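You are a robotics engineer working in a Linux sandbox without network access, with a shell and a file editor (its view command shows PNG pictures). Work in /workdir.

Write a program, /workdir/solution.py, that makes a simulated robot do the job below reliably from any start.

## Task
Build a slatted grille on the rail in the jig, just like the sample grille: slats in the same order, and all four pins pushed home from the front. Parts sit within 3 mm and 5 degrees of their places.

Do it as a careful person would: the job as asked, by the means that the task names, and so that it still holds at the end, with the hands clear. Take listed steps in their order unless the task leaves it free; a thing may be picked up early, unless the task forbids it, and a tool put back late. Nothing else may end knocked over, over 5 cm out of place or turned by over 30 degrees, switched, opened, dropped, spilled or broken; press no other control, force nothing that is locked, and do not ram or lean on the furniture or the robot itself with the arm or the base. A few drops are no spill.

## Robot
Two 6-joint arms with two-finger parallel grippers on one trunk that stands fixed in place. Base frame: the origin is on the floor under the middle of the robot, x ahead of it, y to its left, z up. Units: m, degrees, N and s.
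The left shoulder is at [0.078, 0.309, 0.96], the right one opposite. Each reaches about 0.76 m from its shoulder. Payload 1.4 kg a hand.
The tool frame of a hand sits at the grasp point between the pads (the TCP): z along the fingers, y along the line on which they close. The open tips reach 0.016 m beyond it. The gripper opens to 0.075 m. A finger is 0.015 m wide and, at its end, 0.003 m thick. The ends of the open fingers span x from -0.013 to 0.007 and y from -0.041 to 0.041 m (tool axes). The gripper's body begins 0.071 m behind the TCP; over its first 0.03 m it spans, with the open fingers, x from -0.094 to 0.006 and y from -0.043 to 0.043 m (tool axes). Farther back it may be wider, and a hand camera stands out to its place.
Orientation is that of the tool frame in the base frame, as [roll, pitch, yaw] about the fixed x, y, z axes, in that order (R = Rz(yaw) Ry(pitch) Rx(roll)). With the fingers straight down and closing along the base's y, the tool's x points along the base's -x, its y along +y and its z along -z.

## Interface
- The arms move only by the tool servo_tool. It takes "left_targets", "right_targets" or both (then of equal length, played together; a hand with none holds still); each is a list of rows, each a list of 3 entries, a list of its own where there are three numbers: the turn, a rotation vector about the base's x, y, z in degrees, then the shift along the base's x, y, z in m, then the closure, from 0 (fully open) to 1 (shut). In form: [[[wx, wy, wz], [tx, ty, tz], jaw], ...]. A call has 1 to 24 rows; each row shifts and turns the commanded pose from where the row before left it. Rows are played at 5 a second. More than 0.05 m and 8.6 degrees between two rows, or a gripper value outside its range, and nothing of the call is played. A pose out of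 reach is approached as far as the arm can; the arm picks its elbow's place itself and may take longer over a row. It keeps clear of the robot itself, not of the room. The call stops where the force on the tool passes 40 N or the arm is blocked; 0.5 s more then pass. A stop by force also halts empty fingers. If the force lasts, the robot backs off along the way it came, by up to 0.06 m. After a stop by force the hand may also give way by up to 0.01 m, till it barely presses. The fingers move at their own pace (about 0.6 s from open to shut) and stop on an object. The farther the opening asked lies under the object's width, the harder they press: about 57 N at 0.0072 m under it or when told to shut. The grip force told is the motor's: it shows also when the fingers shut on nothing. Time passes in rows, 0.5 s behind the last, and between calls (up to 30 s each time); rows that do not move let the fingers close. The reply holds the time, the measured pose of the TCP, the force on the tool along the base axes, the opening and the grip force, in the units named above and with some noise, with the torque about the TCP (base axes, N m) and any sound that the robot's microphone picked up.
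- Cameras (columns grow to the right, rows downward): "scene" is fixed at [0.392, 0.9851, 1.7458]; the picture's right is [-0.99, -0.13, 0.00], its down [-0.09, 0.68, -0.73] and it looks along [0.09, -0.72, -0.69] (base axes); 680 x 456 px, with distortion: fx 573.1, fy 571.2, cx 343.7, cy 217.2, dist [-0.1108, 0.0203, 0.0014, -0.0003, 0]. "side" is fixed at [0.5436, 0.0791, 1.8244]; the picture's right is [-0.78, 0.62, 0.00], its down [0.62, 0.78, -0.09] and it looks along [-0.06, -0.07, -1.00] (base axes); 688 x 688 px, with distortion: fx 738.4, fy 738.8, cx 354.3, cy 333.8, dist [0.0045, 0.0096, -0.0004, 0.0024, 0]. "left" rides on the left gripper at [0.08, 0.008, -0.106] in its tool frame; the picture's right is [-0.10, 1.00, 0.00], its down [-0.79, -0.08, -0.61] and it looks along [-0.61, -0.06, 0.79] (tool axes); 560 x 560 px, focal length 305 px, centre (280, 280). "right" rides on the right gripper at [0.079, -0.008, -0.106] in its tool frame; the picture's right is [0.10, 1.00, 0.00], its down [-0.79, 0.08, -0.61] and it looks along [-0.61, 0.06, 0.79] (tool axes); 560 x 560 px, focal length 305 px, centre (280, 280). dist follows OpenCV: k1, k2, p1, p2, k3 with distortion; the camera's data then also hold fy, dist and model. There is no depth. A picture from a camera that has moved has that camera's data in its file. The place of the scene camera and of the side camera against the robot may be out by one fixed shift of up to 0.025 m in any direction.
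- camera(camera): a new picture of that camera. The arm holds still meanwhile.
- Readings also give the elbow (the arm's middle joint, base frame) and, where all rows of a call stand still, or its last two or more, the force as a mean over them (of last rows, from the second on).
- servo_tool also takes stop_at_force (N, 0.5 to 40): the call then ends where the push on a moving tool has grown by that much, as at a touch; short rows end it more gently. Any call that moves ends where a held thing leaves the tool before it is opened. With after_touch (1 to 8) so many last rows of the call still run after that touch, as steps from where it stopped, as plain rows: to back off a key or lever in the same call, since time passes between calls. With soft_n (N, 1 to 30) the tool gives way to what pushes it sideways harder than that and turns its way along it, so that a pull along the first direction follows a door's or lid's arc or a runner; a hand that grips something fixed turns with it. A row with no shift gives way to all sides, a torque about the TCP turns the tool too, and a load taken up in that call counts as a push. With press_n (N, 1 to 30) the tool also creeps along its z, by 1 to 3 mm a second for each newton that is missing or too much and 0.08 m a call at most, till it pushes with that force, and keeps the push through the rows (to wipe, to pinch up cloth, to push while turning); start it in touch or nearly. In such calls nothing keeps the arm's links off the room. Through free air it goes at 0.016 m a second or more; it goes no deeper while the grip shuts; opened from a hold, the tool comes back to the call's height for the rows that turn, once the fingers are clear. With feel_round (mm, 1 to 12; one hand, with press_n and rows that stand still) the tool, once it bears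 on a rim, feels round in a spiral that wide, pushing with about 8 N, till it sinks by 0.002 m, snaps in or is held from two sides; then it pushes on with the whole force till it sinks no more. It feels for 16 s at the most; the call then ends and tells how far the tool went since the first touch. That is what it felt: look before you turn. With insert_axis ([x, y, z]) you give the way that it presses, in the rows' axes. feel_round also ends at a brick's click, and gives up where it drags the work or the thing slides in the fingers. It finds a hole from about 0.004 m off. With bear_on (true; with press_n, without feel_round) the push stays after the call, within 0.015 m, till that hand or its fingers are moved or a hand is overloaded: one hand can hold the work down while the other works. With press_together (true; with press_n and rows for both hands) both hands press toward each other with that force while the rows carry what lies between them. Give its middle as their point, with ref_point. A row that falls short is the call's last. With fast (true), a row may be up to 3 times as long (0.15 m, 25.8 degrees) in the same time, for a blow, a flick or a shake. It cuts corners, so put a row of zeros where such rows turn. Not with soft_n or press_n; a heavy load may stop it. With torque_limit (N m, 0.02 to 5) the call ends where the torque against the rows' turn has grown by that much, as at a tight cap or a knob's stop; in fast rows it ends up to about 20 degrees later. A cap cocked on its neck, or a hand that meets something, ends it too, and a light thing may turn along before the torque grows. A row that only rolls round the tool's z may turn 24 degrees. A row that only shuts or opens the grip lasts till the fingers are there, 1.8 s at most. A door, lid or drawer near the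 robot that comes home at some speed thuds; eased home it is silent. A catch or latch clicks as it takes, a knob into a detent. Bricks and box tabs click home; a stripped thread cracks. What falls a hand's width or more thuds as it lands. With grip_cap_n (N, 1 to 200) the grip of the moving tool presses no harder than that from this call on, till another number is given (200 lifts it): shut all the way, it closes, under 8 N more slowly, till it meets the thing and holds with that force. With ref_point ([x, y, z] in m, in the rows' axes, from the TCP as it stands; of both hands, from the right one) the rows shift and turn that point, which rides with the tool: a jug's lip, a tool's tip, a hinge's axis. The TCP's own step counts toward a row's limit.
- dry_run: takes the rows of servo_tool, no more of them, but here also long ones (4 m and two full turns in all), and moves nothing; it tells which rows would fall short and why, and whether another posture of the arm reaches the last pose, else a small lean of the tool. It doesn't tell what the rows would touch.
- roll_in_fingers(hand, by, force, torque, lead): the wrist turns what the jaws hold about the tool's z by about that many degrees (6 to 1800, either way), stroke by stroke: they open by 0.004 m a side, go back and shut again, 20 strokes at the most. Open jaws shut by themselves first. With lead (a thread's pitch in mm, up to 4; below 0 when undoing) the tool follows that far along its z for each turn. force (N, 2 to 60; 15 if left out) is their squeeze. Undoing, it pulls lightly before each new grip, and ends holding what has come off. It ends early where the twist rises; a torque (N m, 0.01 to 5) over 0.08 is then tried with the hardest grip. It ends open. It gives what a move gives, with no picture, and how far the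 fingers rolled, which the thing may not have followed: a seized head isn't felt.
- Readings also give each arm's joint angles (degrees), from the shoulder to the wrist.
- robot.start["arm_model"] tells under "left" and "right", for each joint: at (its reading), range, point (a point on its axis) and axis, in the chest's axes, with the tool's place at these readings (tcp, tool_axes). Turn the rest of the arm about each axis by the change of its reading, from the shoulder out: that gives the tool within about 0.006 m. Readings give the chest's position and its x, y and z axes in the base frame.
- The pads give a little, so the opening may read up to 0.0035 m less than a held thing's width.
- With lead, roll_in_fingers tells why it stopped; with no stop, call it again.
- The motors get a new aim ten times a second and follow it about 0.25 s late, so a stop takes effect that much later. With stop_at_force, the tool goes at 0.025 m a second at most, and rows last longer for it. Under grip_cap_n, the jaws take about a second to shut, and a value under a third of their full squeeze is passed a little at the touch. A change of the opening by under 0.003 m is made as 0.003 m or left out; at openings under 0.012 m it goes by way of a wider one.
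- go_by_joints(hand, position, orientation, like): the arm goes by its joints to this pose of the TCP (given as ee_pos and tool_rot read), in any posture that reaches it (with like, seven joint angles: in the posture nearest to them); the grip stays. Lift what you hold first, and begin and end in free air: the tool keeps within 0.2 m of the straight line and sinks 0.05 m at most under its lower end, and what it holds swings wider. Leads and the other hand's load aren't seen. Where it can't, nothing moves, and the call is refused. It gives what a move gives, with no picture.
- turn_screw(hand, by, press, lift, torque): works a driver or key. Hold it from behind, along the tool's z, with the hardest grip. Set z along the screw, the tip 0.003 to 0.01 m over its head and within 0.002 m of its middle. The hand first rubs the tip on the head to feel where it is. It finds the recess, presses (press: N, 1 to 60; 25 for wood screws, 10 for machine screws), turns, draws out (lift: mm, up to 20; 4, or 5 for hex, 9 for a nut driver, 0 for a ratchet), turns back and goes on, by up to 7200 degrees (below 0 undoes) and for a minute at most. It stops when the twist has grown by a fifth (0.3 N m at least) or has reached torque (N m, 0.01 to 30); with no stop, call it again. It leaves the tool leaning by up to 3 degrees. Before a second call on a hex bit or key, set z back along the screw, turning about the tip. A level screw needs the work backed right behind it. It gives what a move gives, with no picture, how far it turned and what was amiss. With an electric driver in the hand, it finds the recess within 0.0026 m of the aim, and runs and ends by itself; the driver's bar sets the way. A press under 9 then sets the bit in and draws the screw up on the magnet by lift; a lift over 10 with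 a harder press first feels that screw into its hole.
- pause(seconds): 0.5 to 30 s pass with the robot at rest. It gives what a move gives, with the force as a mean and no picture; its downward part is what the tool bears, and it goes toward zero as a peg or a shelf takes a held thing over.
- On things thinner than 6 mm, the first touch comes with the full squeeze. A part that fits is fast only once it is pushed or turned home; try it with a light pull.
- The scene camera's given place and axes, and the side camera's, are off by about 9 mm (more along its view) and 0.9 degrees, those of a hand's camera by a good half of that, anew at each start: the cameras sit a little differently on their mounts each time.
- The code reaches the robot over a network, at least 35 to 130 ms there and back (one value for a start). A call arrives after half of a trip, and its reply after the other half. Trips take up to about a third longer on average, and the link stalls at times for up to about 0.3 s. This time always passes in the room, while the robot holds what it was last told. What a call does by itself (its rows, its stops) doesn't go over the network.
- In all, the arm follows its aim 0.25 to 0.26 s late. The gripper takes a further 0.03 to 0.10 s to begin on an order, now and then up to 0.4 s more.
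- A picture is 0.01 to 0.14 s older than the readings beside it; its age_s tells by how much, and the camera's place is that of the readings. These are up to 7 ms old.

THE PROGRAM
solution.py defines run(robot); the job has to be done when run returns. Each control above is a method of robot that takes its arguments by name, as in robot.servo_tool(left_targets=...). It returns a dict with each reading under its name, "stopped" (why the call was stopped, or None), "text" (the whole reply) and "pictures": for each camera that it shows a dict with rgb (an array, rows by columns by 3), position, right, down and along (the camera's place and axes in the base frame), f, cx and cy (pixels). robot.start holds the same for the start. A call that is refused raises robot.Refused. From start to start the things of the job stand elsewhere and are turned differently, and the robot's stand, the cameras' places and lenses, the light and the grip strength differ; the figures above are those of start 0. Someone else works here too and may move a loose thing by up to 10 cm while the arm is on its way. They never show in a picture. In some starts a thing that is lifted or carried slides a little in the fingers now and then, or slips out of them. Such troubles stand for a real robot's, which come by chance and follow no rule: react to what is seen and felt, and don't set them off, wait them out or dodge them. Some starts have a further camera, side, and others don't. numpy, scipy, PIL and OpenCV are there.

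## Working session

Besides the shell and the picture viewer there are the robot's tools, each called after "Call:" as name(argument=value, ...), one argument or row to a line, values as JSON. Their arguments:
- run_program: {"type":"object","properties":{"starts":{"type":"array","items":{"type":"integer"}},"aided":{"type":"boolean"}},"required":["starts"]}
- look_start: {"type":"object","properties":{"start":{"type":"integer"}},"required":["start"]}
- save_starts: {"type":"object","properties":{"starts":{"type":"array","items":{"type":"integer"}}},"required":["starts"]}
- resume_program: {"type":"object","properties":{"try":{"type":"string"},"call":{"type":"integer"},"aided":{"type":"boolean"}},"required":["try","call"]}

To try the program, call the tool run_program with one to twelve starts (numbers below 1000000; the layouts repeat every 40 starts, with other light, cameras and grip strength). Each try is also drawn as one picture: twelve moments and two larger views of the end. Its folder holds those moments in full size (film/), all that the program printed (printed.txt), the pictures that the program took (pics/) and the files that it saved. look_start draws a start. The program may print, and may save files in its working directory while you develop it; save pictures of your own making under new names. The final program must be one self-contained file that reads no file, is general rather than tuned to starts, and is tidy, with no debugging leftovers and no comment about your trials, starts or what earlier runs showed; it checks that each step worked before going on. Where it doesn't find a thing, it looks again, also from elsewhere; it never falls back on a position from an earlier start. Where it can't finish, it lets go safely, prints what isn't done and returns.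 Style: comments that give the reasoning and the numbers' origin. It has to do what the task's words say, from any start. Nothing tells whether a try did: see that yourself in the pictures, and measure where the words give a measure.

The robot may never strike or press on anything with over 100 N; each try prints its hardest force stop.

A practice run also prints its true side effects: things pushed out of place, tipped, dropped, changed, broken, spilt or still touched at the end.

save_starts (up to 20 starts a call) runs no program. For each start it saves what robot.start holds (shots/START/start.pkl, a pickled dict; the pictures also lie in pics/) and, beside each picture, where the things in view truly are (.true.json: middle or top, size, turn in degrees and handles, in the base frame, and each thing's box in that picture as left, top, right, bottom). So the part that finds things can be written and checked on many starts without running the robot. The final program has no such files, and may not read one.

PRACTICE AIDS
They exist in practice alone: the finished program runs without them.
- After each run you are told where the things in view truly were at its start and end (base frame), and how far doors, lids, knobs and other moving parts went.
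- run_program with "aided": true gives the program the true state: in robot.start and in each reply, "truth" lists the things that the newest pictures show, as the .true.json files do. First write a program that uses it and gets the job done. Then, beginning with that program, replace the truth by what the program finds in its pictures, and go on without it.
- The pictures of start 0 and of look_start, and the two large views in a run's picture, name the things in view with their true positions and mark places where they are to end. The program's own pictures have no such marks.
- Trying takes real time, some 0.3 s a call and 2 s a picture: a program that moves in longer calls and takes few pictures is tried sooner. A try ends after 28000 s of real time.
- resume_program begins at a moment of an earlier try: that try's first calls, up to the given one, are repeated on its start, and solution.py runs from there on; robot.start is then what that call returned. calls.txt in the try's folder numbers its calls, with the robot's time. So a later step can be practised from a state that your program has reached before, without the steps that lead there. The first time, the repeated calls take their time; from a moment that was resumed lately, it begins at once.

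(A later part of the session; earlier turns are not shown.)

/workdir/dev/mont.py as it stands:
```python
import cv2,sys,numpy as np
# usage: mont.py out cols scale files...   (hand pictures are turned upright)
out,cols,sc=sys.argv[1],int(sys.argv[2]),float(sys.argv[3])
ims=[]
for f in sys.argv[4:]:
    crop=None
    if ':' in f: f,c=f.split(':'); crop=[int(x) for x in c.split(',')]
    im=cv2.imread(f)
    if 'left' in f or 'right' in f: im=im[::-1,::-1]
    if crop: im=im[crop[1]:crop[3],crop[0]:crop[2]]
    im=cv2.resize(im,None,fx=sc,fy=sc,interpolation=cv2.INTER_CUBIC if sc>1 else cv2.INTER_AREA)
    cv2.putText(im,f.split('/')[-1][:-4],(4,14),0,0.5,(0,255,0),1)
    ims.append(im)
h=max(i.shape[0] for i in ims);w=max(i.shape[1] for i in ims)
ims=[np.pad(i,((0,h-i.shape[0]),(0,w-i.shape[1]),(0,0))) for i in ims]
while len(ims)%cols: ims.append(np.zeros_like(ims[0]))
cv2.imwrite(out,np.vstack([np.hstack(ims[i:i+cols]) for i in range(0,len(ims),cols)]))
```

```bash
cd /workdir && grep -v ' mv ' runs/028_start80/out.txt | awk -F'[][]' '$2>=300 && $2<=555' | cut -c1-130 | grep -v 'pic ' 
```

```text
[300]   settle [-1.9 -0.7 -3.9]
[301]   settle [-0.1 -0.1 -1.7]
[302]   PECK 0 [0. 0. 0.] [0. 0. 0.] [  0.3  -3.  -22.7]
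[305]   SEEN [  0.7  -1.  -14.7]
[308]   PECK 0 [0. 0. 0.] [0. 0. 0.] [ -0.7  -1.3 -15.2]
[311]   SEEN [  0.8  -2.1 -14.4]
[314]   SINK 1 [[0.0, 0.6, 0.1], [-0.3, 0.6, 0.2]]
[318]   PROUD beech slat 0.96 [[0.1, 0.0, -0.3], [0.3, 0.0, -0.8]]
[318] SET beech slat
[318] CHECKPOINT part
[318] PICK white slat right 0.7 [  -0.1   45.    12.6  127.3 -127.3    0. ] [ 22. -49.  85.  51.  -2. -68.]
[322]   settle [-1.3  0.9 -0.7]
[325] PASS 6.4 [ 0.5  -0.05  0.86] [-0.  -0.6 -0.8] [1.  0.2 0. ] -1 [  9. -36.  71.  47.  51. 102.] [-48. -46. 102. -41.  44. -47
[330]   settle [-1.4 -0.8 -1.2]
[331]   settle [ 0.2  0.2 -1. ]
[334]   settle [ 1.2  2.4 -0.9]
[335]   settle [-0.6 -1.9  0.6]
[336]   settle [-0.7 -0.2  0.3]
[342] view right cost 9.4
[345]   SURPRISE 0.87 [0.94]
[347]   settle [-0.7 -0.5 -1.3]
[348]   PECK 0 [0. 0. 0.] [0. 0. 0.] [-0.4 -0.6 -1.8]
[349]   PECK 1 [-0.4  0.   0. ] [0.2 0.  0. ] [-2.3 -2.1 -1.5]
[350]   PECK 2 [0.1 0.  0. ] [1.1 0.  0. ] [ 0.1 -2.  -1.6]
[351]   PECK 3 [0.6 0.  0. ] [1.1 0.  0. ] [ 0.5 -1.9 -1.4]
[354]   SEEN [-0.7 -2.3  0.2]
[355]   PECK 4 [-1.2  0.   0. ] [1.1 0.  0. ] [-2.2 -2.6 -1. ]
[356]   PECK 5 [1.1 0.  0. ] [1.6 0.  0. ] [ 0.4 -2.  -0.9]
[357]   PECK 6 [-0.4  0.   0. ] [2. 0. 0.] [-0.5 -3.  -0.8]
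[358]   PECK 7 [-0.7  0.   0. ] [2. 0. 0.] [-0.5 -3.3 -0.5]
[361]   SEEN [-1.2 -3.7  0.5]
[362]   PECK 8 [1.6 0.  0. ] [2. 0. 0.] [ 0.6 -2.6 -1.2]
[363]   PECK 9 [-1.7  0.   0. ] [2.5 0.  0. ] [-0.6 -1.9 -0.5]
[364]   PECK 10 [0.8 0.  0. ] [2. 0. 0.] [ 0.4 -1.7 -0.8]
[365]   PECK 11 [0.6 0.  0. ] [2.2 0.  0. ] [ 0.2 -2.2 -0.9]
[368]   SEEN [-5.  -1.6  0.1]
[369]   PECK 12 [0. 0. 0.] [2.2 0.  0. ] [-1.3 -2.7 -1.5]
[370]   PECK 13 [0.6 0.  0. ] [2.8 0.  0. ] [-0.5 -2.4 -0.8]
[371]   PECK 14 [-0.5  0.   0. ] [3.4 0.  0. ] [-0.6 -2.3 -1. ]
[372]   PECK 15 [-0.1  0.   0. ] [3.4 0.  0. ] [ 1.2 -2.2 -1.1]
[375]   SEEN [-2.2 -2.9  0.6]
[376]   PECK 16 [0.9 0.  0. ] [3.4 0.  0. ] [ 1.5 -3.  -0.4]
[377]   PECK 17 [-1.3  0.   0. ] [3.1 0.  0. ] [-0.9 -1.3 -0.8]
[378]   PECK 18 [1. 0. 0.] [2.9 0.  0. ] [  0.8  -2.4 -13. ]
[381]   SEEN [ -1.7  -3.5 -15. ]
[384]   PECK 0 [0. 0. 0.] [0. 0. 0.] [-2.1 -2.5 -1.4]
[385]   PECK 1 [-0.4  0.4  0. ] [1.1 1.3 0. ] [ -2.   -0.7 -21.5]
[388]   SEEN [ -1.9  -2.2 -10.2]
[391]   SINK 1 [[-2.1, -1.8, -0.3], [-2.1, -1.8, 0.2]]
[395]   PROUD white slat 0.94 [[0.2, -0.0, -0.6], [0.7, -0.0, -1.1]]
[395] SET white slat
[395] CHECKPOINT part
[395] PICK beech slat left 0.8 [  0.  -43.4  10.  122.  122.  -10.7] [-10. -45.  76.  57.  -9.  80.]
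[398]   settle [-2.5 -2.1 -0.2]
[399]   settle [-0.4 -0.6 -0.5]
[402] PASS 6.8 [0.45 0.11 0.83] [ 0.3 -0.8  0.5] [1. 0. 0.] 0 [  -7.  -41.   68.   78.  -24. -106.] [ 56. -47.  98. -26. -45.  82.
[407]   settle [-1.7  0.4 -2.1]
[408]   settle [ 0.2 -0.3 -0.1]
[411]   settle [ 2.1 -2.   0.2]
[412]   settle [-1.3  0.3 -0.8]
[418] view left cost 6.5
[423]   settle [-1.1 -0.5 -3.8]
[424]   settle [ 0.6 -0.2 -1.8]
[425]   PECK 0 [0. 0. 0.] [0. 0. 0.] [ -2.6  -2.3 -32.9]
[428]   SEEN [  2.3  -0.  -16.8]
[431]   PECK 0 [0. 0. 0.] [0. 0. 0.] [ -1.3  -1.6 -17.6]
[434]   SEEN [  0.1  -0.1 -10.2]
[437]   SINK 1 [[0.3, 0.3, -0.2], [0.3, 0.3, 0.1]]
[441]   PROUD beech slat 0.95 [[-0.1, 0.1, 0.0], [-0.1, 0.1, -0.1]]
[441] SET beech slat
[441] CHECKPOINT part
[441] PICK white slat right 0.7 [   0.1   43.4   13.7 -122.   122.    10.7] [ 16. -46.  78.  52.   8. -74.]
[445]   settle [ 0.2 -0.1  0.3]
[448] PASS 6.8 [ 0.46 -0.02  0.89] [-0.5 -0.4 -0.8] [1. 0. 0.] 0 [ 13. -34.  65.  76.  60. 105.] [-48. -60.  89.  17.  42. -55.]
[453]   settle [-1.1 -1.3 -0.8]
[456]   settle [-0.8  1.8 -3.4]
[457]   settle [-0.2 -1.4  1.2]
[463] view right cost 8.0
[468]   settle [-1.2 -0.7 -1.8]
[469]   settle [-0.6 -0.3 -0.8]
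[470]   PECK 0 [0. 0. 0.] [0. 0. 0.] [-0.2 -0.5 -1.9]
[471]   PECK 1 [-0.4  0.   0. ] [0.1 0.  0. ] [-0.9 -0.7 -2. ]
[472]   PECK 2 [0.1 0.  0. ] [0.3 0.  0. ] [-0.7 -0.3 -2. ]
[473]   PECK 3 [0.6 0.  0. ] [0.7 0.  0. ] [ 0.8 -2.3 -2.4]
[476]   SEEN [ 0.2 -0.7 -0.4]
[477]   PECK 4 [-1.2  0.   0. ] [0.7 0.  0. ] [-0.8 -0.9 -1.8]
[478]   PECK 5 [1.1 0.  0. ] [0.5 0.  0. ] [ 2.2 -1.5 -1.7]
[479]   PECK 6 [-0.4  0.   0. ] [-0.  0.  0.] [ 0.1 -1.1 -1.9]
[480]   PECK 7 [-0.7  0.   0. ] [-0.2  0.   0. ] [-1.4 -2.8 -2.3]
[483]   SEEN [ 0.2 -1.7 -0.5]
[484]   PECK 8 [1.6 0.  0. ] [-0.2  0.   0. ] [ 0.3 -2.2 -1.9]
[485]   PECK 9 [-1.7  0.   0. ] [0.4 0.  0. ] [-0.4  0.  -1.7]
[486]   PECK 10 [0.8 0.  0. ] [-0.2  0.   0. ] [ 1.4 -1.1 -1.7]
[487]   PECK 11 [0.6 0.  0. ] [-0.5  0.   0. ] [ 0.4 -2.1 -1.4]
[490]   SEEN [ 0.7 -1.5 -0.6]
[491]   PECK 12 [0. 0. 0.] [-0.5  0.   0. ] [-0.7 -1.5 -1.5]
[492]   PECK 13 [0.6 0.  0. ] [-0.2  0.   0. ] [ 1.2 -1.5 -1.8]
[493]   PECK 14 [-0.5  0.   0. ] [-0.5  0.   0. ] [ 0.1 -0.9 -1.7]
[494]   PECK 15 [-0.1  0.   0. ] [-0.8  0.   0. ] [ 0.4  0.5 -1.5]
[497]   SEEN [-2.2 -0.7 -0.3]
[498]   PECK 16 [0.9 0.  0. ] [-0.8  0.   0. ] [ 1.9 -1.4 -2. ]
[499]   PECK 17 [-1.3  0.   0. ] [-1.2  0.   0. ] [-1.1 -0.5 -2.2]
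[500]   PECK 18 [1. 0. 0.] [-1.3  0.   0. ] [ 1.2 -1.1 -2. ]
[501]   PECK 19 [-0.1  0.   0. ] [-1.4  0.   0. ] [ 0.7 -0.7 -1.9]
[504]   SEEN [ 1.2 -1.  -0.5]
[505]   PECK 20 [-1.1  0.   0. ] [-1.4  0.   0. ] [-1.  -1.2 -1.7]
[506]   PECK 21 [1.8 0.  0. ] [-1.5  0.   0. ] [ 2.  -0.8 -1.6]
[507]   PECK 22 [-1.6  0.   0. ] [-1.6  0.   0. ] [-1.2 -0.2 -1.5]
[508]   PECK 23 [0.4 0.  0. ] [-1.8  0.   0. ] [ 0.2 -0.7 -2. ]
[511]   SEEN [ 0.4 -0.3 -0.7]
[511] TROUBLE the white slat didn't go in persist>add>set_slat>seek
[511] CHECKPOINT trouble
[513] view right cost 7.9
[518]   settle [ 0.8 -1.5 -2.5]
[519]   settle [ 0.4  0.5 -1.1]
[520]   PECK 0 [0. 0. 0.] [0. 0. 0.] [ 0.5  0.2 -1.8]
[521]   PECK 1 [-0.4  0.   0. ] [-0.3  0.   0. ] [-0.1  1.1 -2. ]
[522]   PECK 2 [0.1 0.  0. ] [-0.4  0.   0. ] [ 0.1  0.1 -1.9]
[523]   PECK 3 [0.6 0.  0. ] [-0.4  0.   0. ] [ 1.   0.3 -1.8]
[526]   SEEN [ 1.6  1.8 -1.2]
[527]   PECK 4 [-1.2  0.   0. ] [-0.4  0.   0. ] [-1.5 -0.2 -2.3]
[528]   PECK 5 [1.1 0.  0. ] [-0.3  0.   0. ] [ 1.9  0.4 -1.9]
[529]   PECK 6 [-0.4  0.   0. ] [-0.6  0.   0. ] [ 0.4  1.3 -2.2]
[530]   PECK 7 [-0.7  0.   0. ] [-1.  0.  0.] [ -2.6   2.3 -15.7]
[533]   SEEN [ 1.1  0.5 -9.8]
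[536]   PECK 0 [0. 0. 0.] [0. 0. 0.] [ -0.5  -0.1 -22.4]
[539]   SEEN [  1.2  -0.6 -10.9]
[542]   SINK 1 [[0.5, 0.5, -1.1], [0.9, 0.5, -1.4]]
[546]   confirm white slat 0.43 0.76 [ 2.2  0.6  0.   0.  -0.3 -2.2]
[546]   PROUD white slat 0.79 [[4.0, 0.5, -0.8], [0.1, 0.6, -1.7]]
[546] view left cost 0.9
[548]   SURPRISE 0.66 [0.79 0.8  0.8  0.8  0.8 ]
[548]   confirm white slat 0.48 0.48 [-0.4 -0.4  0.2 -0.1  2.5 -0.4]
[548]   PROUD white slat 0.48 [[0.1, -0.1, -1.4], [-0.5, -0.1, -2.3]]
[548] view left cost 1.4
[551]   SURPRISE 0.77 [0.86 0.86 0.87 0.86 0.86]
[551]   confirm white slat 0.49 0.47 [-0.  0. -0.  0. -0. -0.]
[551]   PROUD white slat 0.49 [[0.0, -0.0, -0.7], [-0.2, -0.0, -1.0]]
[551] TROUBLE the white slat is not where it was leave>see_home>proud>lose
[551] CHECKPOINT trouble
[551] view left cost 3.6
[553] view right cost 2.8
[555] view left cost 2.0
```

```bash
cd /workdir && ls runs/028_start80/o05[0-5]*.jpg; python3 dev/mont.py dev/a.png 3 0.58 runs/028_start80/o0{474,475,545,546,548,551}.jpg 2>&1 | tail -1; grep ' mv ' runs/028_start80/out.txt | awk -F'[][]' '$2>=536 && $2<=551' | cut -c1-150; ls runs/028_start80/o04[67]*
```

```text
runs/028_start80/o0503.jpg
runs/028_start80/o0504.jpg
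runs/028_start80/o0510.jpg
runs/028_start80/o0511.jpg
runs/028_start80/o0515.jpg
runs/028_start80/o0516.jpg
runs/028_start80/o0525.jpg
runs/028_start80/o0526.jpg
runs/028_start80/o0532.jpg
runs/028_start80/o0533.jpg
runs/028_start80/o0538.jpg
runs/028_start80/o0539.jpg
runs/028_start80/o0545.jpg
runs/028_start80/o0546.jpg
runs/028_start80/o0548.jpg
runs/028_start80/o0551.jpg
runs/028_start80/o0553.jpg
runs/028_start80/o0555.jpg
runs/028_start80/o0557.jpg
runs/028_start80/o0559.jpg

[536]  mv l 14 t=1203 err [ 1.4 -1.7  1.3] J [  0  20 -54  -1 -21 -14] F [3.4, -2.0, -0.5] w 12.0 56.8  
[537]  mv l 3 t=1204 err [ 1.7 -0.6 -1.8] J [ 12  27 -33  42 -37 -21] F [-1.4, 0.2, -0.7] w 12.0 57.1  
[540]  mv l 6 t=1208 err [2.3 0.1 1.5] J [ 16  18 -81  55   9 -27] F [1.3, -0.8, 1.6] w 12.0 57.3  
[541]  mv l 7 t=1210 err [ 0.5  0.4 -0.7] J [  4 -10 -16  82  16 -52] F [-3.4, 1.5, 2.6] w 12.0 57.4  
[542]  mv l 9 t=1212 err [ 1.1 -0.5 -3.4] J [  3  46 -53  65   6 -42] F [-2.4, 1.4, -1.1] w 12.0 57.3  
[543]  mv l 1 t=1213 err [ 2.7 -1.3  2.3] J [   8   41 -121   15   13  -31] F [0.9, -1.4, 0.4] w 16.9 0.0  
[544]  mv l 6 t=1215 err [ 2.2 -0.9 -6.5] J [ 14  85 -68  85 -24 -40] F [5.6, -4.8, -4.8] w 16.9 0.0  
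[547]  mv l 4 t=1221 err [  4.9  16.  -11.9] J [105 146 -27  41 265   2] F [4.2, -0.8, -2.9] w 11.8 45.1  
[549]  mv l 24 t=1230 err [-2.2 -8.  -3. ] J [-130   89 -165  205  209 -103] F [-0.2, 2.2, -2.7] w 11.8 45.5  
[550]  mv l 3 t=1231 err [-0.8 -8.1 -2.7] J [-118   89 -200  267  188 -133] F [0.3, -0.8, -2.3] w 11.8 45.2  
runs/028_start80/o0461.jpg
runs/028_start80/o0465.jpg
runs/028_start80/o0466.jpg
runs/028_start80/o0475.jpg
runs/028_start80/o0476.jpg
```

```bash
cd /workdir && python3 dev/mont.py dev/a.png 3 0.6 runs/028_start80/o0{475,476,545,546,548,551}.jpg
```

```text
(no output)
```

View /workdir/dev/a.png

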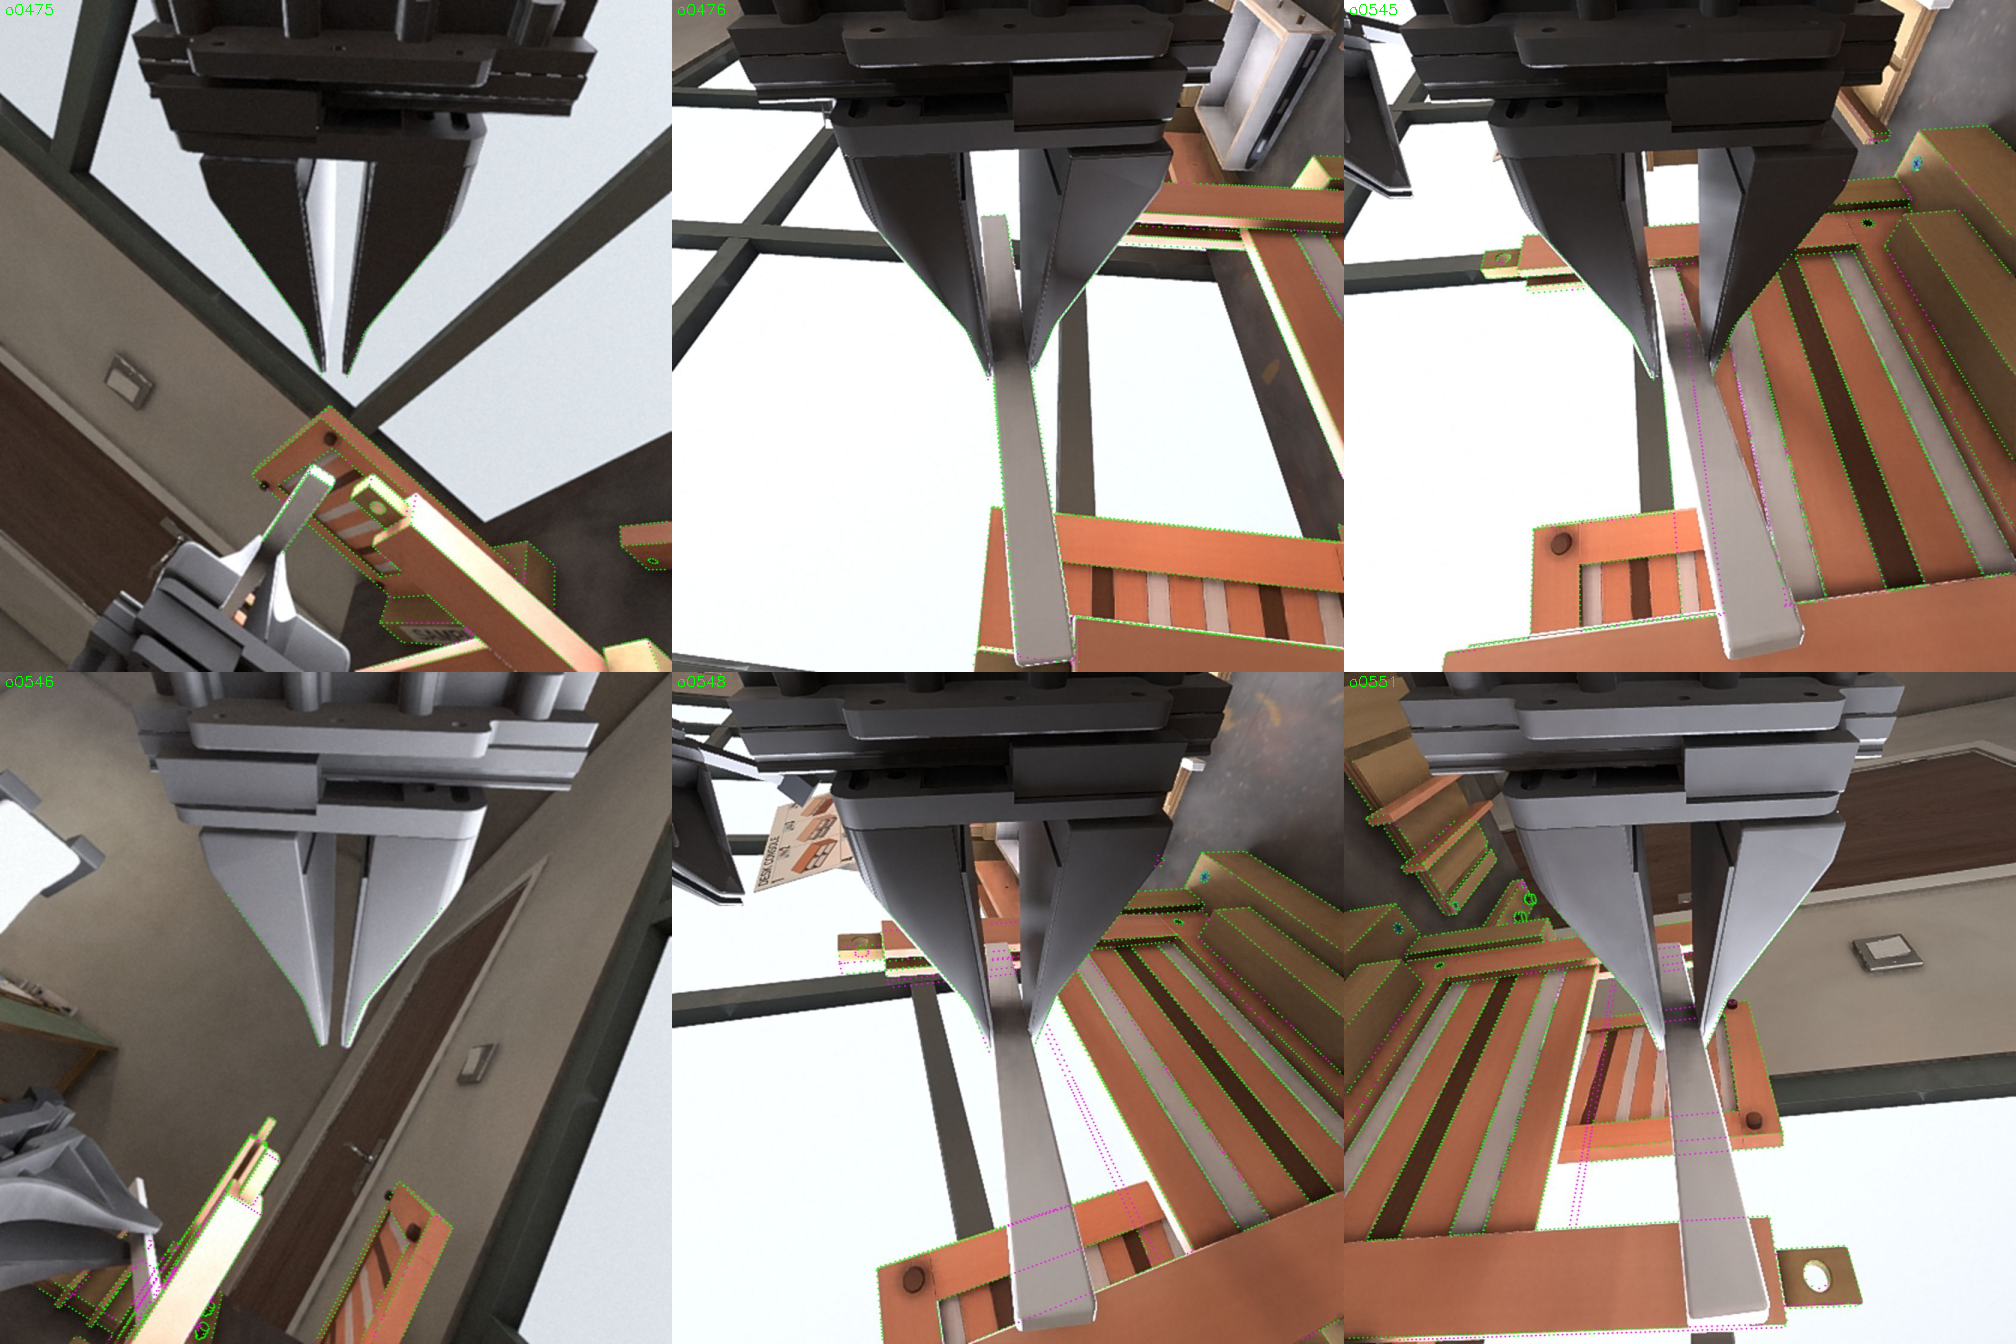

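```bash
cd /workdir && python3 dev/mont.py dev/a.png 3 0.6 runs/028_start80/o0{516,526,533,539,532,538}.jpg;  grep ' mv \| pic ' runs/028_start80/out.txt | awk -F'[][]' '$2>=512 && $2<=540' | cut -c1-150
```

```text
[512]  mv l 9 t=1146 err [ 0.9  0.4 -9.7] J [ 11  81  55 -70  -9 -28] F [-3.1, 3.5, -2.2] w 12.0 57.0  
[513]  mv l 3 t=1147 err [ 1.1  1.5 -2. ] J [ 26  -7  40  -8 -49 -26] F [-0.1, 0.3, -0.2] w 12.0 57.1  
[514]  mv r 14 t=1151 err [ 0.   0.6 -4.2] J [ 16  12  43 -18 -43  36] F [10.7, -1.5, 3.0] w 5.5 0.0  
[515]  pic r cam [-1.3 -1.7 -2.6  0.3 -0.3 -0. ] F:1.00 F:0.98 ji:0.93 sagr:0.89 ra:0.80 pibl:0.98 st:0.78 st:0.94 besl:0.99 besl:0.96 whsl:0.83 pi:0.
[516]  pic l cam [ 0.6 -3.7 -0.5  0.3  0.1  0. ] F:0.96 F:0.97 sagr:0.99 st:0.87 st:0.67 whsl:1.00
[517]  mv l 5 t=1154 err [2.  0.8 0.9] J [ 21  16 -43  16 -11  -2] F [-0.1, -1.1, 2.4] w 12.0 56.7  
[518]  mv l 10 t=1156 err [ 0.8 -1.4 -2.4] J [ -3  33 -32  35 -14 -51] F [6.8, -4.9, -0.7] w 12.0 56.7  
[519]  mv l 9 t=1159 err [ 1.1 -0.7 -3.1] J [  5  41 -15  -1 -20 -22] F [0.6, -1.4, 0.1] w 12.0 57.1  
[520]  mv l 14 t=1162 err [ 1.6 -1.4 12.9] J [   3  -36  -68 -145  -26  132] F [1.4, -0.9, 2.9] w 12.0 56.1  
[521]  mv l 18 t=1166 err [ 1.9 -0.5 12.6] J [  11  -43  -74 -103  -18  113] F [0.0, -0.3, 0.9] w 12.0 56.7  
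[522]  mv l 18 t=1170 err [ 1.6 -1.5 12.8] J [   1  -34  -81 -120  -15  122] F [-0.1, 0.9, 1.8] w 12.0 57.2  
[523]  mv l 18 t=1175 err [ 2.1 -1.4 12.6] J [   3  -16  -97 -135   -6  143] F [0.9, -0.9, 2.0] w 12.0 57.0  
[524]  mv l 3 t=1176 err [ 1.7 -0.9 -0.8] J [  8  50 -43 -35 -21  39] F [0.4, -0.3, -0.3] w 12.0 56.9  
[525]  pic r cam [-1.  -0.5 -0.8  0.1 -0.1 -0.1] F:1.00 F:0.98 ji:0.93 sagr:0.94 ra:0.80 pibl:0.93 st:0.85 st:0.87 besl:0.99 besl:0.97 besl:1.00 whsl:
[526]  pic l cam [ 0.5 -1.9 -0.4  0.2  0.1 -0. ] F:0.96 F:0.98 ji:0.99 sagr:0.97 st:0.93 st:0.87 besl:1.00 besl:0.97 whsl:0.82 whsl:0.97
[527]  mv l 18 t=1181 err [ 2.  -0.7 12.5] J [  8 -36 -92 -87  -2 101] F [-1.0, 0.5, 1.7] w 12.0 56.9  
[528]  mv l 18 t=1186 err [ 2.1 -0.9 12.3] J [  11  -37  -73 -111  -33  134] F [2.1, -1.5, 1.4] w 12.0 57.3  
[529]  mv l 18 t=1190 err [ 2.7 -0.1 12.2] J [  19  -26  -84 -125  -23  125] F [0.6, -0.8, 3.2] w 12.0 56.9  
[530]  mv l 18 t=1194 err [ 1.3  0.7 -1.3] J [ 15  20 -24  30  -6 -10] F [-1.6, 2.3, 1.0] w 12.0 57.0  
[531]  mv l 3 t=1195 err [ 1.1  0.7 -1.6] J [ 13  11 -25  68   1 -44] F [2.8, -3.4, -0.8] w 12.0 56.9  
[532]  pic r cam [-0.8 -0.5 -0.6  0.1 -0.1 -0.1] F:1.00 F:0.99 ji:0.92 sagr:0.93 ra:0.80 pibl:0.99 st:0.82 st:0.87 besl:0.99 besl:0.98 besl:1.00 besl:
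[533]  pic l cam [ 0.5 -1.  -0.4  0.1  0.1 -0. ] F:0.96 F:0.98 ji:1.00 sagr:0.99 st:0.94 st:0.61 besl:0.98 besl:1.00 whsl:0.94 whsl:0.96
[534]  mv l 6 t=1198 err [ 1.3 -1.4 -2.5] J [  2  55 -28 -33 -29  18] F [2.6, -2.8, -1.3] w 12.0 57.3  
[535]  mv l 4 t=1200 err [0.4 0.6 0.5] J [ 10 -19   6  24 -16 -41] F [2.9, -2.5, 0.7] w 12.0 56.7  
[536]  mv l 14 t=1203 err [ 1.4 -1.7  1.3] J [  0  20 -54  -1 -21 -14] F [3.4, -2.0, -0.5] w 12.0 56.8  
[537]  mv l 3 t=1204 err [ 1.7 -0.6 -1.8] J [ 12  27 -33  42 -37 -21] F [-1.4, 0.2, -0.7] w 12.0 57.1  
[538]  pic r cam [-0.7 -0.2 -0.4  0.1 -0.1 -0. ] F:1.00 F:0.98 ji:0.92 sagr:0.92 ra:0.87 pibl:0.85 st:0.77 st:0.91 besl:1.00 besl:0.97 besl:0.70 besl:
[539]  pic l cam [ 0.6 -2.7 -0.4  0.2  0.1 -0. ] F:0.96 F:0.99 ji:0.99 sagr:0.97 ra:1.00 st:0.96 st:0.58 besl:0.68 besl:1.00 besl:0.99 whsl:0.92 whsl:
[540]  mv l 6 t=1208 err [2.3 0.1 1.5] J [ 16  18 -81  55   9 -27] F [1.3, -0.8, 1.6] w 12.0 57.3  
```

View /workdir/dev/a.png

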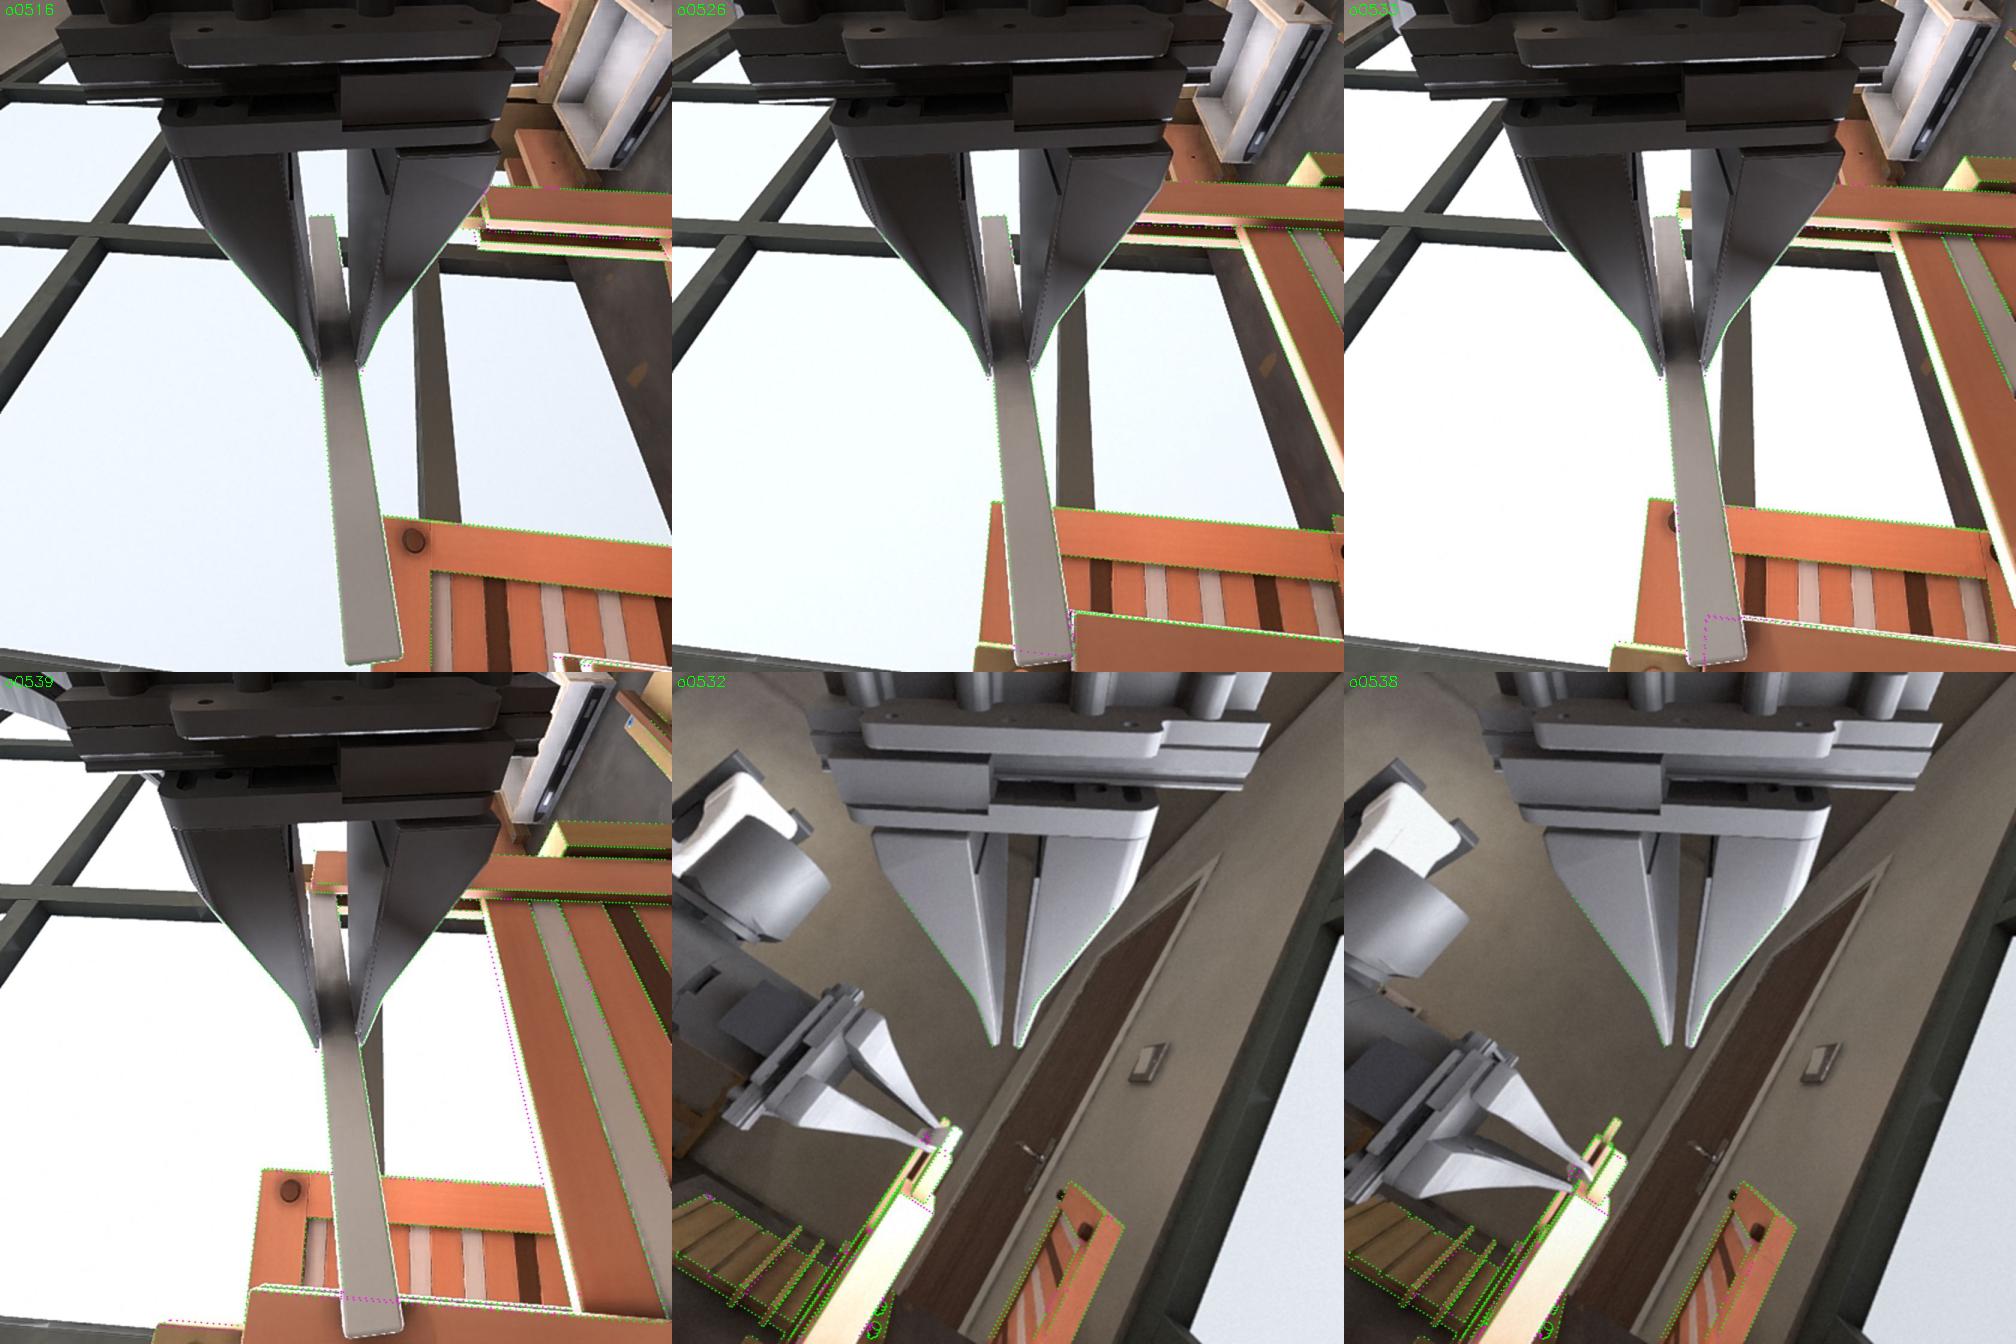

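```bash
cd /workdir && ls runs/028_start80 | grep -v '^o0' | tr '\n' ' '; python3 - <<'E'
import cv2,numpy as np
ims=[]
for n,(x,y) in ((515,(440,760)),(525,(440,780)),(532,(440,780)),(465,(520,860)),(510,(520,860)),(344,(520,860))):
    im=cv2.imread(f'runs/028_start80/o{n:04d}.jpg')
    if im is None: continue
    ims.append(cv2.resize(im[y-160:y+160,x-160:x+160],None,fx=2,fy=2,interpolation=cv2.INTER_CUBIC))
while len(ims)<6: ims.append(ims[0]*0)
cv2.imwrite('dev/a.png',np.vstack([np.hstack(ims[:3]),np.hstack(ims[3:])]))
E
grep ' pic ' runs/028_start80/out.txt | awk -F'[][]' '$2>=60 && $2<=512' | grep 'st:' | grep -v 'ra:' | cut -c1-125 | tail -40
```

```text
calls.txt cp144.pkl cp187.pkl cp272.pkl cp318.pkl cp395.pkl cp441.pkl cp45.pkl cp511.pkl cp551.pkl cp609.pkl cp666.pkl cp69.pkl cp723.pkl cp739.pkl cp97.pkl film film.png out.txt pics printed.txt rec.pkl solution.py [79]  pic l cam [ 0.5 -1.6 -2.  -0.   0.2 -0.2] F:0.97 F:1.00 ji:0.96 st:0.96
[83]  pic l cam [-0.  -1.2  0.6  0.1 -0.2 -0. ] F:0.96 F:0.99 ji:0.96 sagr:0.89 st:0.94
[91]  pic l cam [ 0.5 -0.5  0.7  0.1  0.1 -0.2] F:0.97 F:0.99 ji:0.87 sagr:1.00 st:0.88
[96]  pic l cam [ 0.2 -1.4  0.1  0.1  0.  -0.1] F:0.97 F:1.00 ji:0.69 sagr:0.97 st:0.81 st:0.90
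[112]  pic l cam [-2.1 -1.8 -2.   0.3 -0.3 -0.2] F:0.97 F:1.00 ji:0.91 sagr:0.96 st:0.94 st:0.99 whsl:0.87 pi:0.93
[119]  pic l cam [-1.6 -0.5 -0.6  0.1 -0.2 -0.1] F:1.00 F:1.00 ji:0.93 sagr:0.99 st:0.99 st:0.99 whsl:0.94
[123]  pic r cam [-2.2  0.3 -1.6  0.2 -0.3 -0.2] F:1.00 F:0.98 sagr:0.90 st:0.82 st:0.98 whsl:0.84
[124]  pic l cam [ 2.9 -2.3 -1.8  0.4  0.4 -0.3] F:0.97 F:0.91 sagr:0.93 st:0.90 whsl:0.98
[130]  pic r cam [-1.4  0.1 -1.2  0.1 -0.2 -0.1] F:1.00 F:1.00 sagr:0.91 st:0.83 st:0.90 whsl:1.00
[136]  pic r cam [-1.1  0.1 -0.9  0.1 -0.1 -0.1] F:1.00 F:1.00 sagr:0.90 st:0.87 st:0.94 whsl:0.75
[143]  pic l cam [ 0.3 -3.7 -1.8  0.5  0.1 -0.1] F:0.93 F:0.82 ji:0.88 sagr:0.93 st:1.00 st:0.66 whsl:0.99
[144]  pic r cam [-1.   0.3 -0.7  0.  -0.1 -0.1] F:1.00 F:1.00 sagr:0.90 st:0.88 st:0.99
[167]  pic r cam [-0.  -0.7  1.4 -0.   0.1 -0. ] F:0.96 F:0.92 sagr:1.00 st:0.91 besl:0.95
[187]  pic r cam [-0.3 -0.5 -0.1  0.2  0.1 -0.1] F:0.95 F:0.99 ji:0.92 sagr:1.00 st:0.90 st:0.98 besl:1.00 whsl:0.91
[214]  pic l cam [ 3.4 -0.2 -1.3  0.   0.2 -0.3] F:0.94 F:0.97 sagr:0.94 st:0.91 st:0.95 wasl:0.98
[214]  pic l cam [-0.   0.1 -0.   0.  -0.   0. ] F:0.96 F:1.00 sagr:0.93 st:0.93 st:0.90 wasl:0.97
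[242]  pic r cam [ 0.7  0.8  0.2 -0.  -0.  -0.1] F:0.96 F:0.96 sagr:0.88 st:0.96 st:0.92 wasl:0.87
[243]  pic l cam [ 3.4 -2.9 -0.   0.1  0.  -0.4] F:0.96 F:0.99 sagr:0.99 st:0.87 st:0.99 wasl:1.00
[252]  pic r cam [-0.  -0.3  0.1  0.   0.  -0.1] F:0.95 F:0.96 sagr:0.86 st:0.92 st:0.96 wasl:0.93
[257]  pic r cam [ 0.  -0.4  0.2  0.   0.  -0.1] F:0.94 F:0.99 sagr:0.85 st:0.91 st:0.99 wasl:0.95
[264]  pic r cam [-0.  -0.6  0.1  0.1  0.  -0. ] F:0.93 F:0.97 sagr:0.85 st:0.96 st:1.00 wasl:0.87
[271]  pic l cam [ 0.9 -3.8 -1.2  0.4  0.1  0. ] F:0.99 F:0.95 ji:0.93 sagr:0.96 st:0.93 st:0.73 besl:0.99 whsl:0.87 wasl:0.9
[272]  pic r cam [-0.2 -0.3 -0.1  0.   0.1 -0. ] F:0.95 F:0.96 sagr:0.85 st:0.96 st:0.99
[298]  pic r cam [-0.1 -1.   0.9  0.1  0.   0.1] F:0.96 F:0.92 sagr:1.00 st:0.84 besl:0.86
[333]  pic r cam [-0.3 -1.3 -0.3  0.   0.1 -0.2] F:0.99 F:1.00 ji:0.90 st:0.99 st:0.95 besl:1.00 besl:1.00 besl:1.00 whsl:0.9
[345]  pic l cam [ 2.7 -2.4 -0.8  0.1  0.2 -0.4] F:0.96 F:0.97 sagr:0.91 st:0.93 st:0.96 whsl:0.98
[394]  pic l cam [ 0.7 -3.5 -0.9  0.4  0.  -0. ] F:0.99 F:0.99 ji:0.89 sagr:0.95 st:0.97 st:0.73 besl:1.00 besl:0.99 whsl:0.9
[420]  pic l cam [-1.4 -0.8  0.3  0.2 -0.1 -0. ] F:0.96 F:0.97 ji:0.60 sagr:0.97 st:0.96 st:0.94 besl:0.94 besl:1.00 besl:0.9
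[421]  pic r cam [ 0.3 -1.3 -1.9  0.3  0.1  0. ] F:0.98 F:0.96 sagr:1.00 st:0.84 st:0.96 besl:1.00
[427]  pic l cam [-0.3 -0.2  0.1  0.   0.  -0. ] F:0.98 F:0.99 ji:0.58 sagr:0.96 st:0.92 st:0.96 besl:0.97 besl:1.00 besl:0.9
[433]  pic l cam [-0.2 -0.2  0.1  0.   0.  -0. ] F:0.97 F:0.99 ji:0.68 sagr:0.97 st:0.82 st:0.97 besl:0.66 besl:0.99 besl:0.9
[434]  pic r cam [ 0.3 -0.6 -0.3  0.1  0.1 -0. ] F:1.00 F:0.99 ji:0.99 sagr:1.00 st:0.86 st:0.87 besl:0.99 besl:0.89 whsl:0.9
[440]  pic l cam [-0.2 -0.3  0.   0.1  0.  -0. ] F:0.97 F:0.99 ji:0.69 sagr:0.95 st:0.92 st:0.95 besl:0.91 besl:1.00 besl:0.9
[466]  pic l cam [ 1.1 -1.7 -0.4  0.2  0.2 -0.1] F:0.96 F:0.92 sagr:0.99 st:0.83 st:1.00 whsl:0.99
[476]  pic l cam [ 0.9 -2.6 -0.5  0.3  0.1 -0. ] F:0.96 F:1.00 ji:0.99 sagr:1.00 st:0.87 st:0.89 besl:0.98 besl:1.00 whsl:0.7
[483]  pic l cam [ 0.4 -1.1 -0.3  0.1  0.  -0. ] F:0.96 F:1.00 ji:0.99 sagr:0.99 st:0.94 st:0.94 besl:1.00 besl:0.99 whsl:0.8
[490]  pic l cam [ 0.3 -2.1 -0.4  0.2  0.  -0. ] F:0.96 F:0.97 ji:1.00 sagr:0.98 st:0.92 st:0.89 besl:0.99 besl:0.98 whsl:0.7
[497]  pic l cam [ 0.2 -1.  -0.3  0.1  0.  -0. ] F:0.96 F:0.98 ji:0.99 sagr:0.98 st:0.92 st:0.92 besl:0.99 besl:0.99 whsl:0.8
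[504]  pic l cam [ 0.2 -1.8 -0.4  0.2  0.1 -0. ] F:0.96 F:0.98 ji:0.99 sagr:0.99 st:0.93 st:0.89 besl:1.00 besl:1.00 whsl:0.8
[511]  pic l cam [ 0.2 -0.9 -0.2  0.1  0.  -0. ] F:0.96 F:0.98 ji:0.99 sagr:0.97 st:0.95 st:0.90 besl:0.99 besl:0.98 whsl:0.8
```

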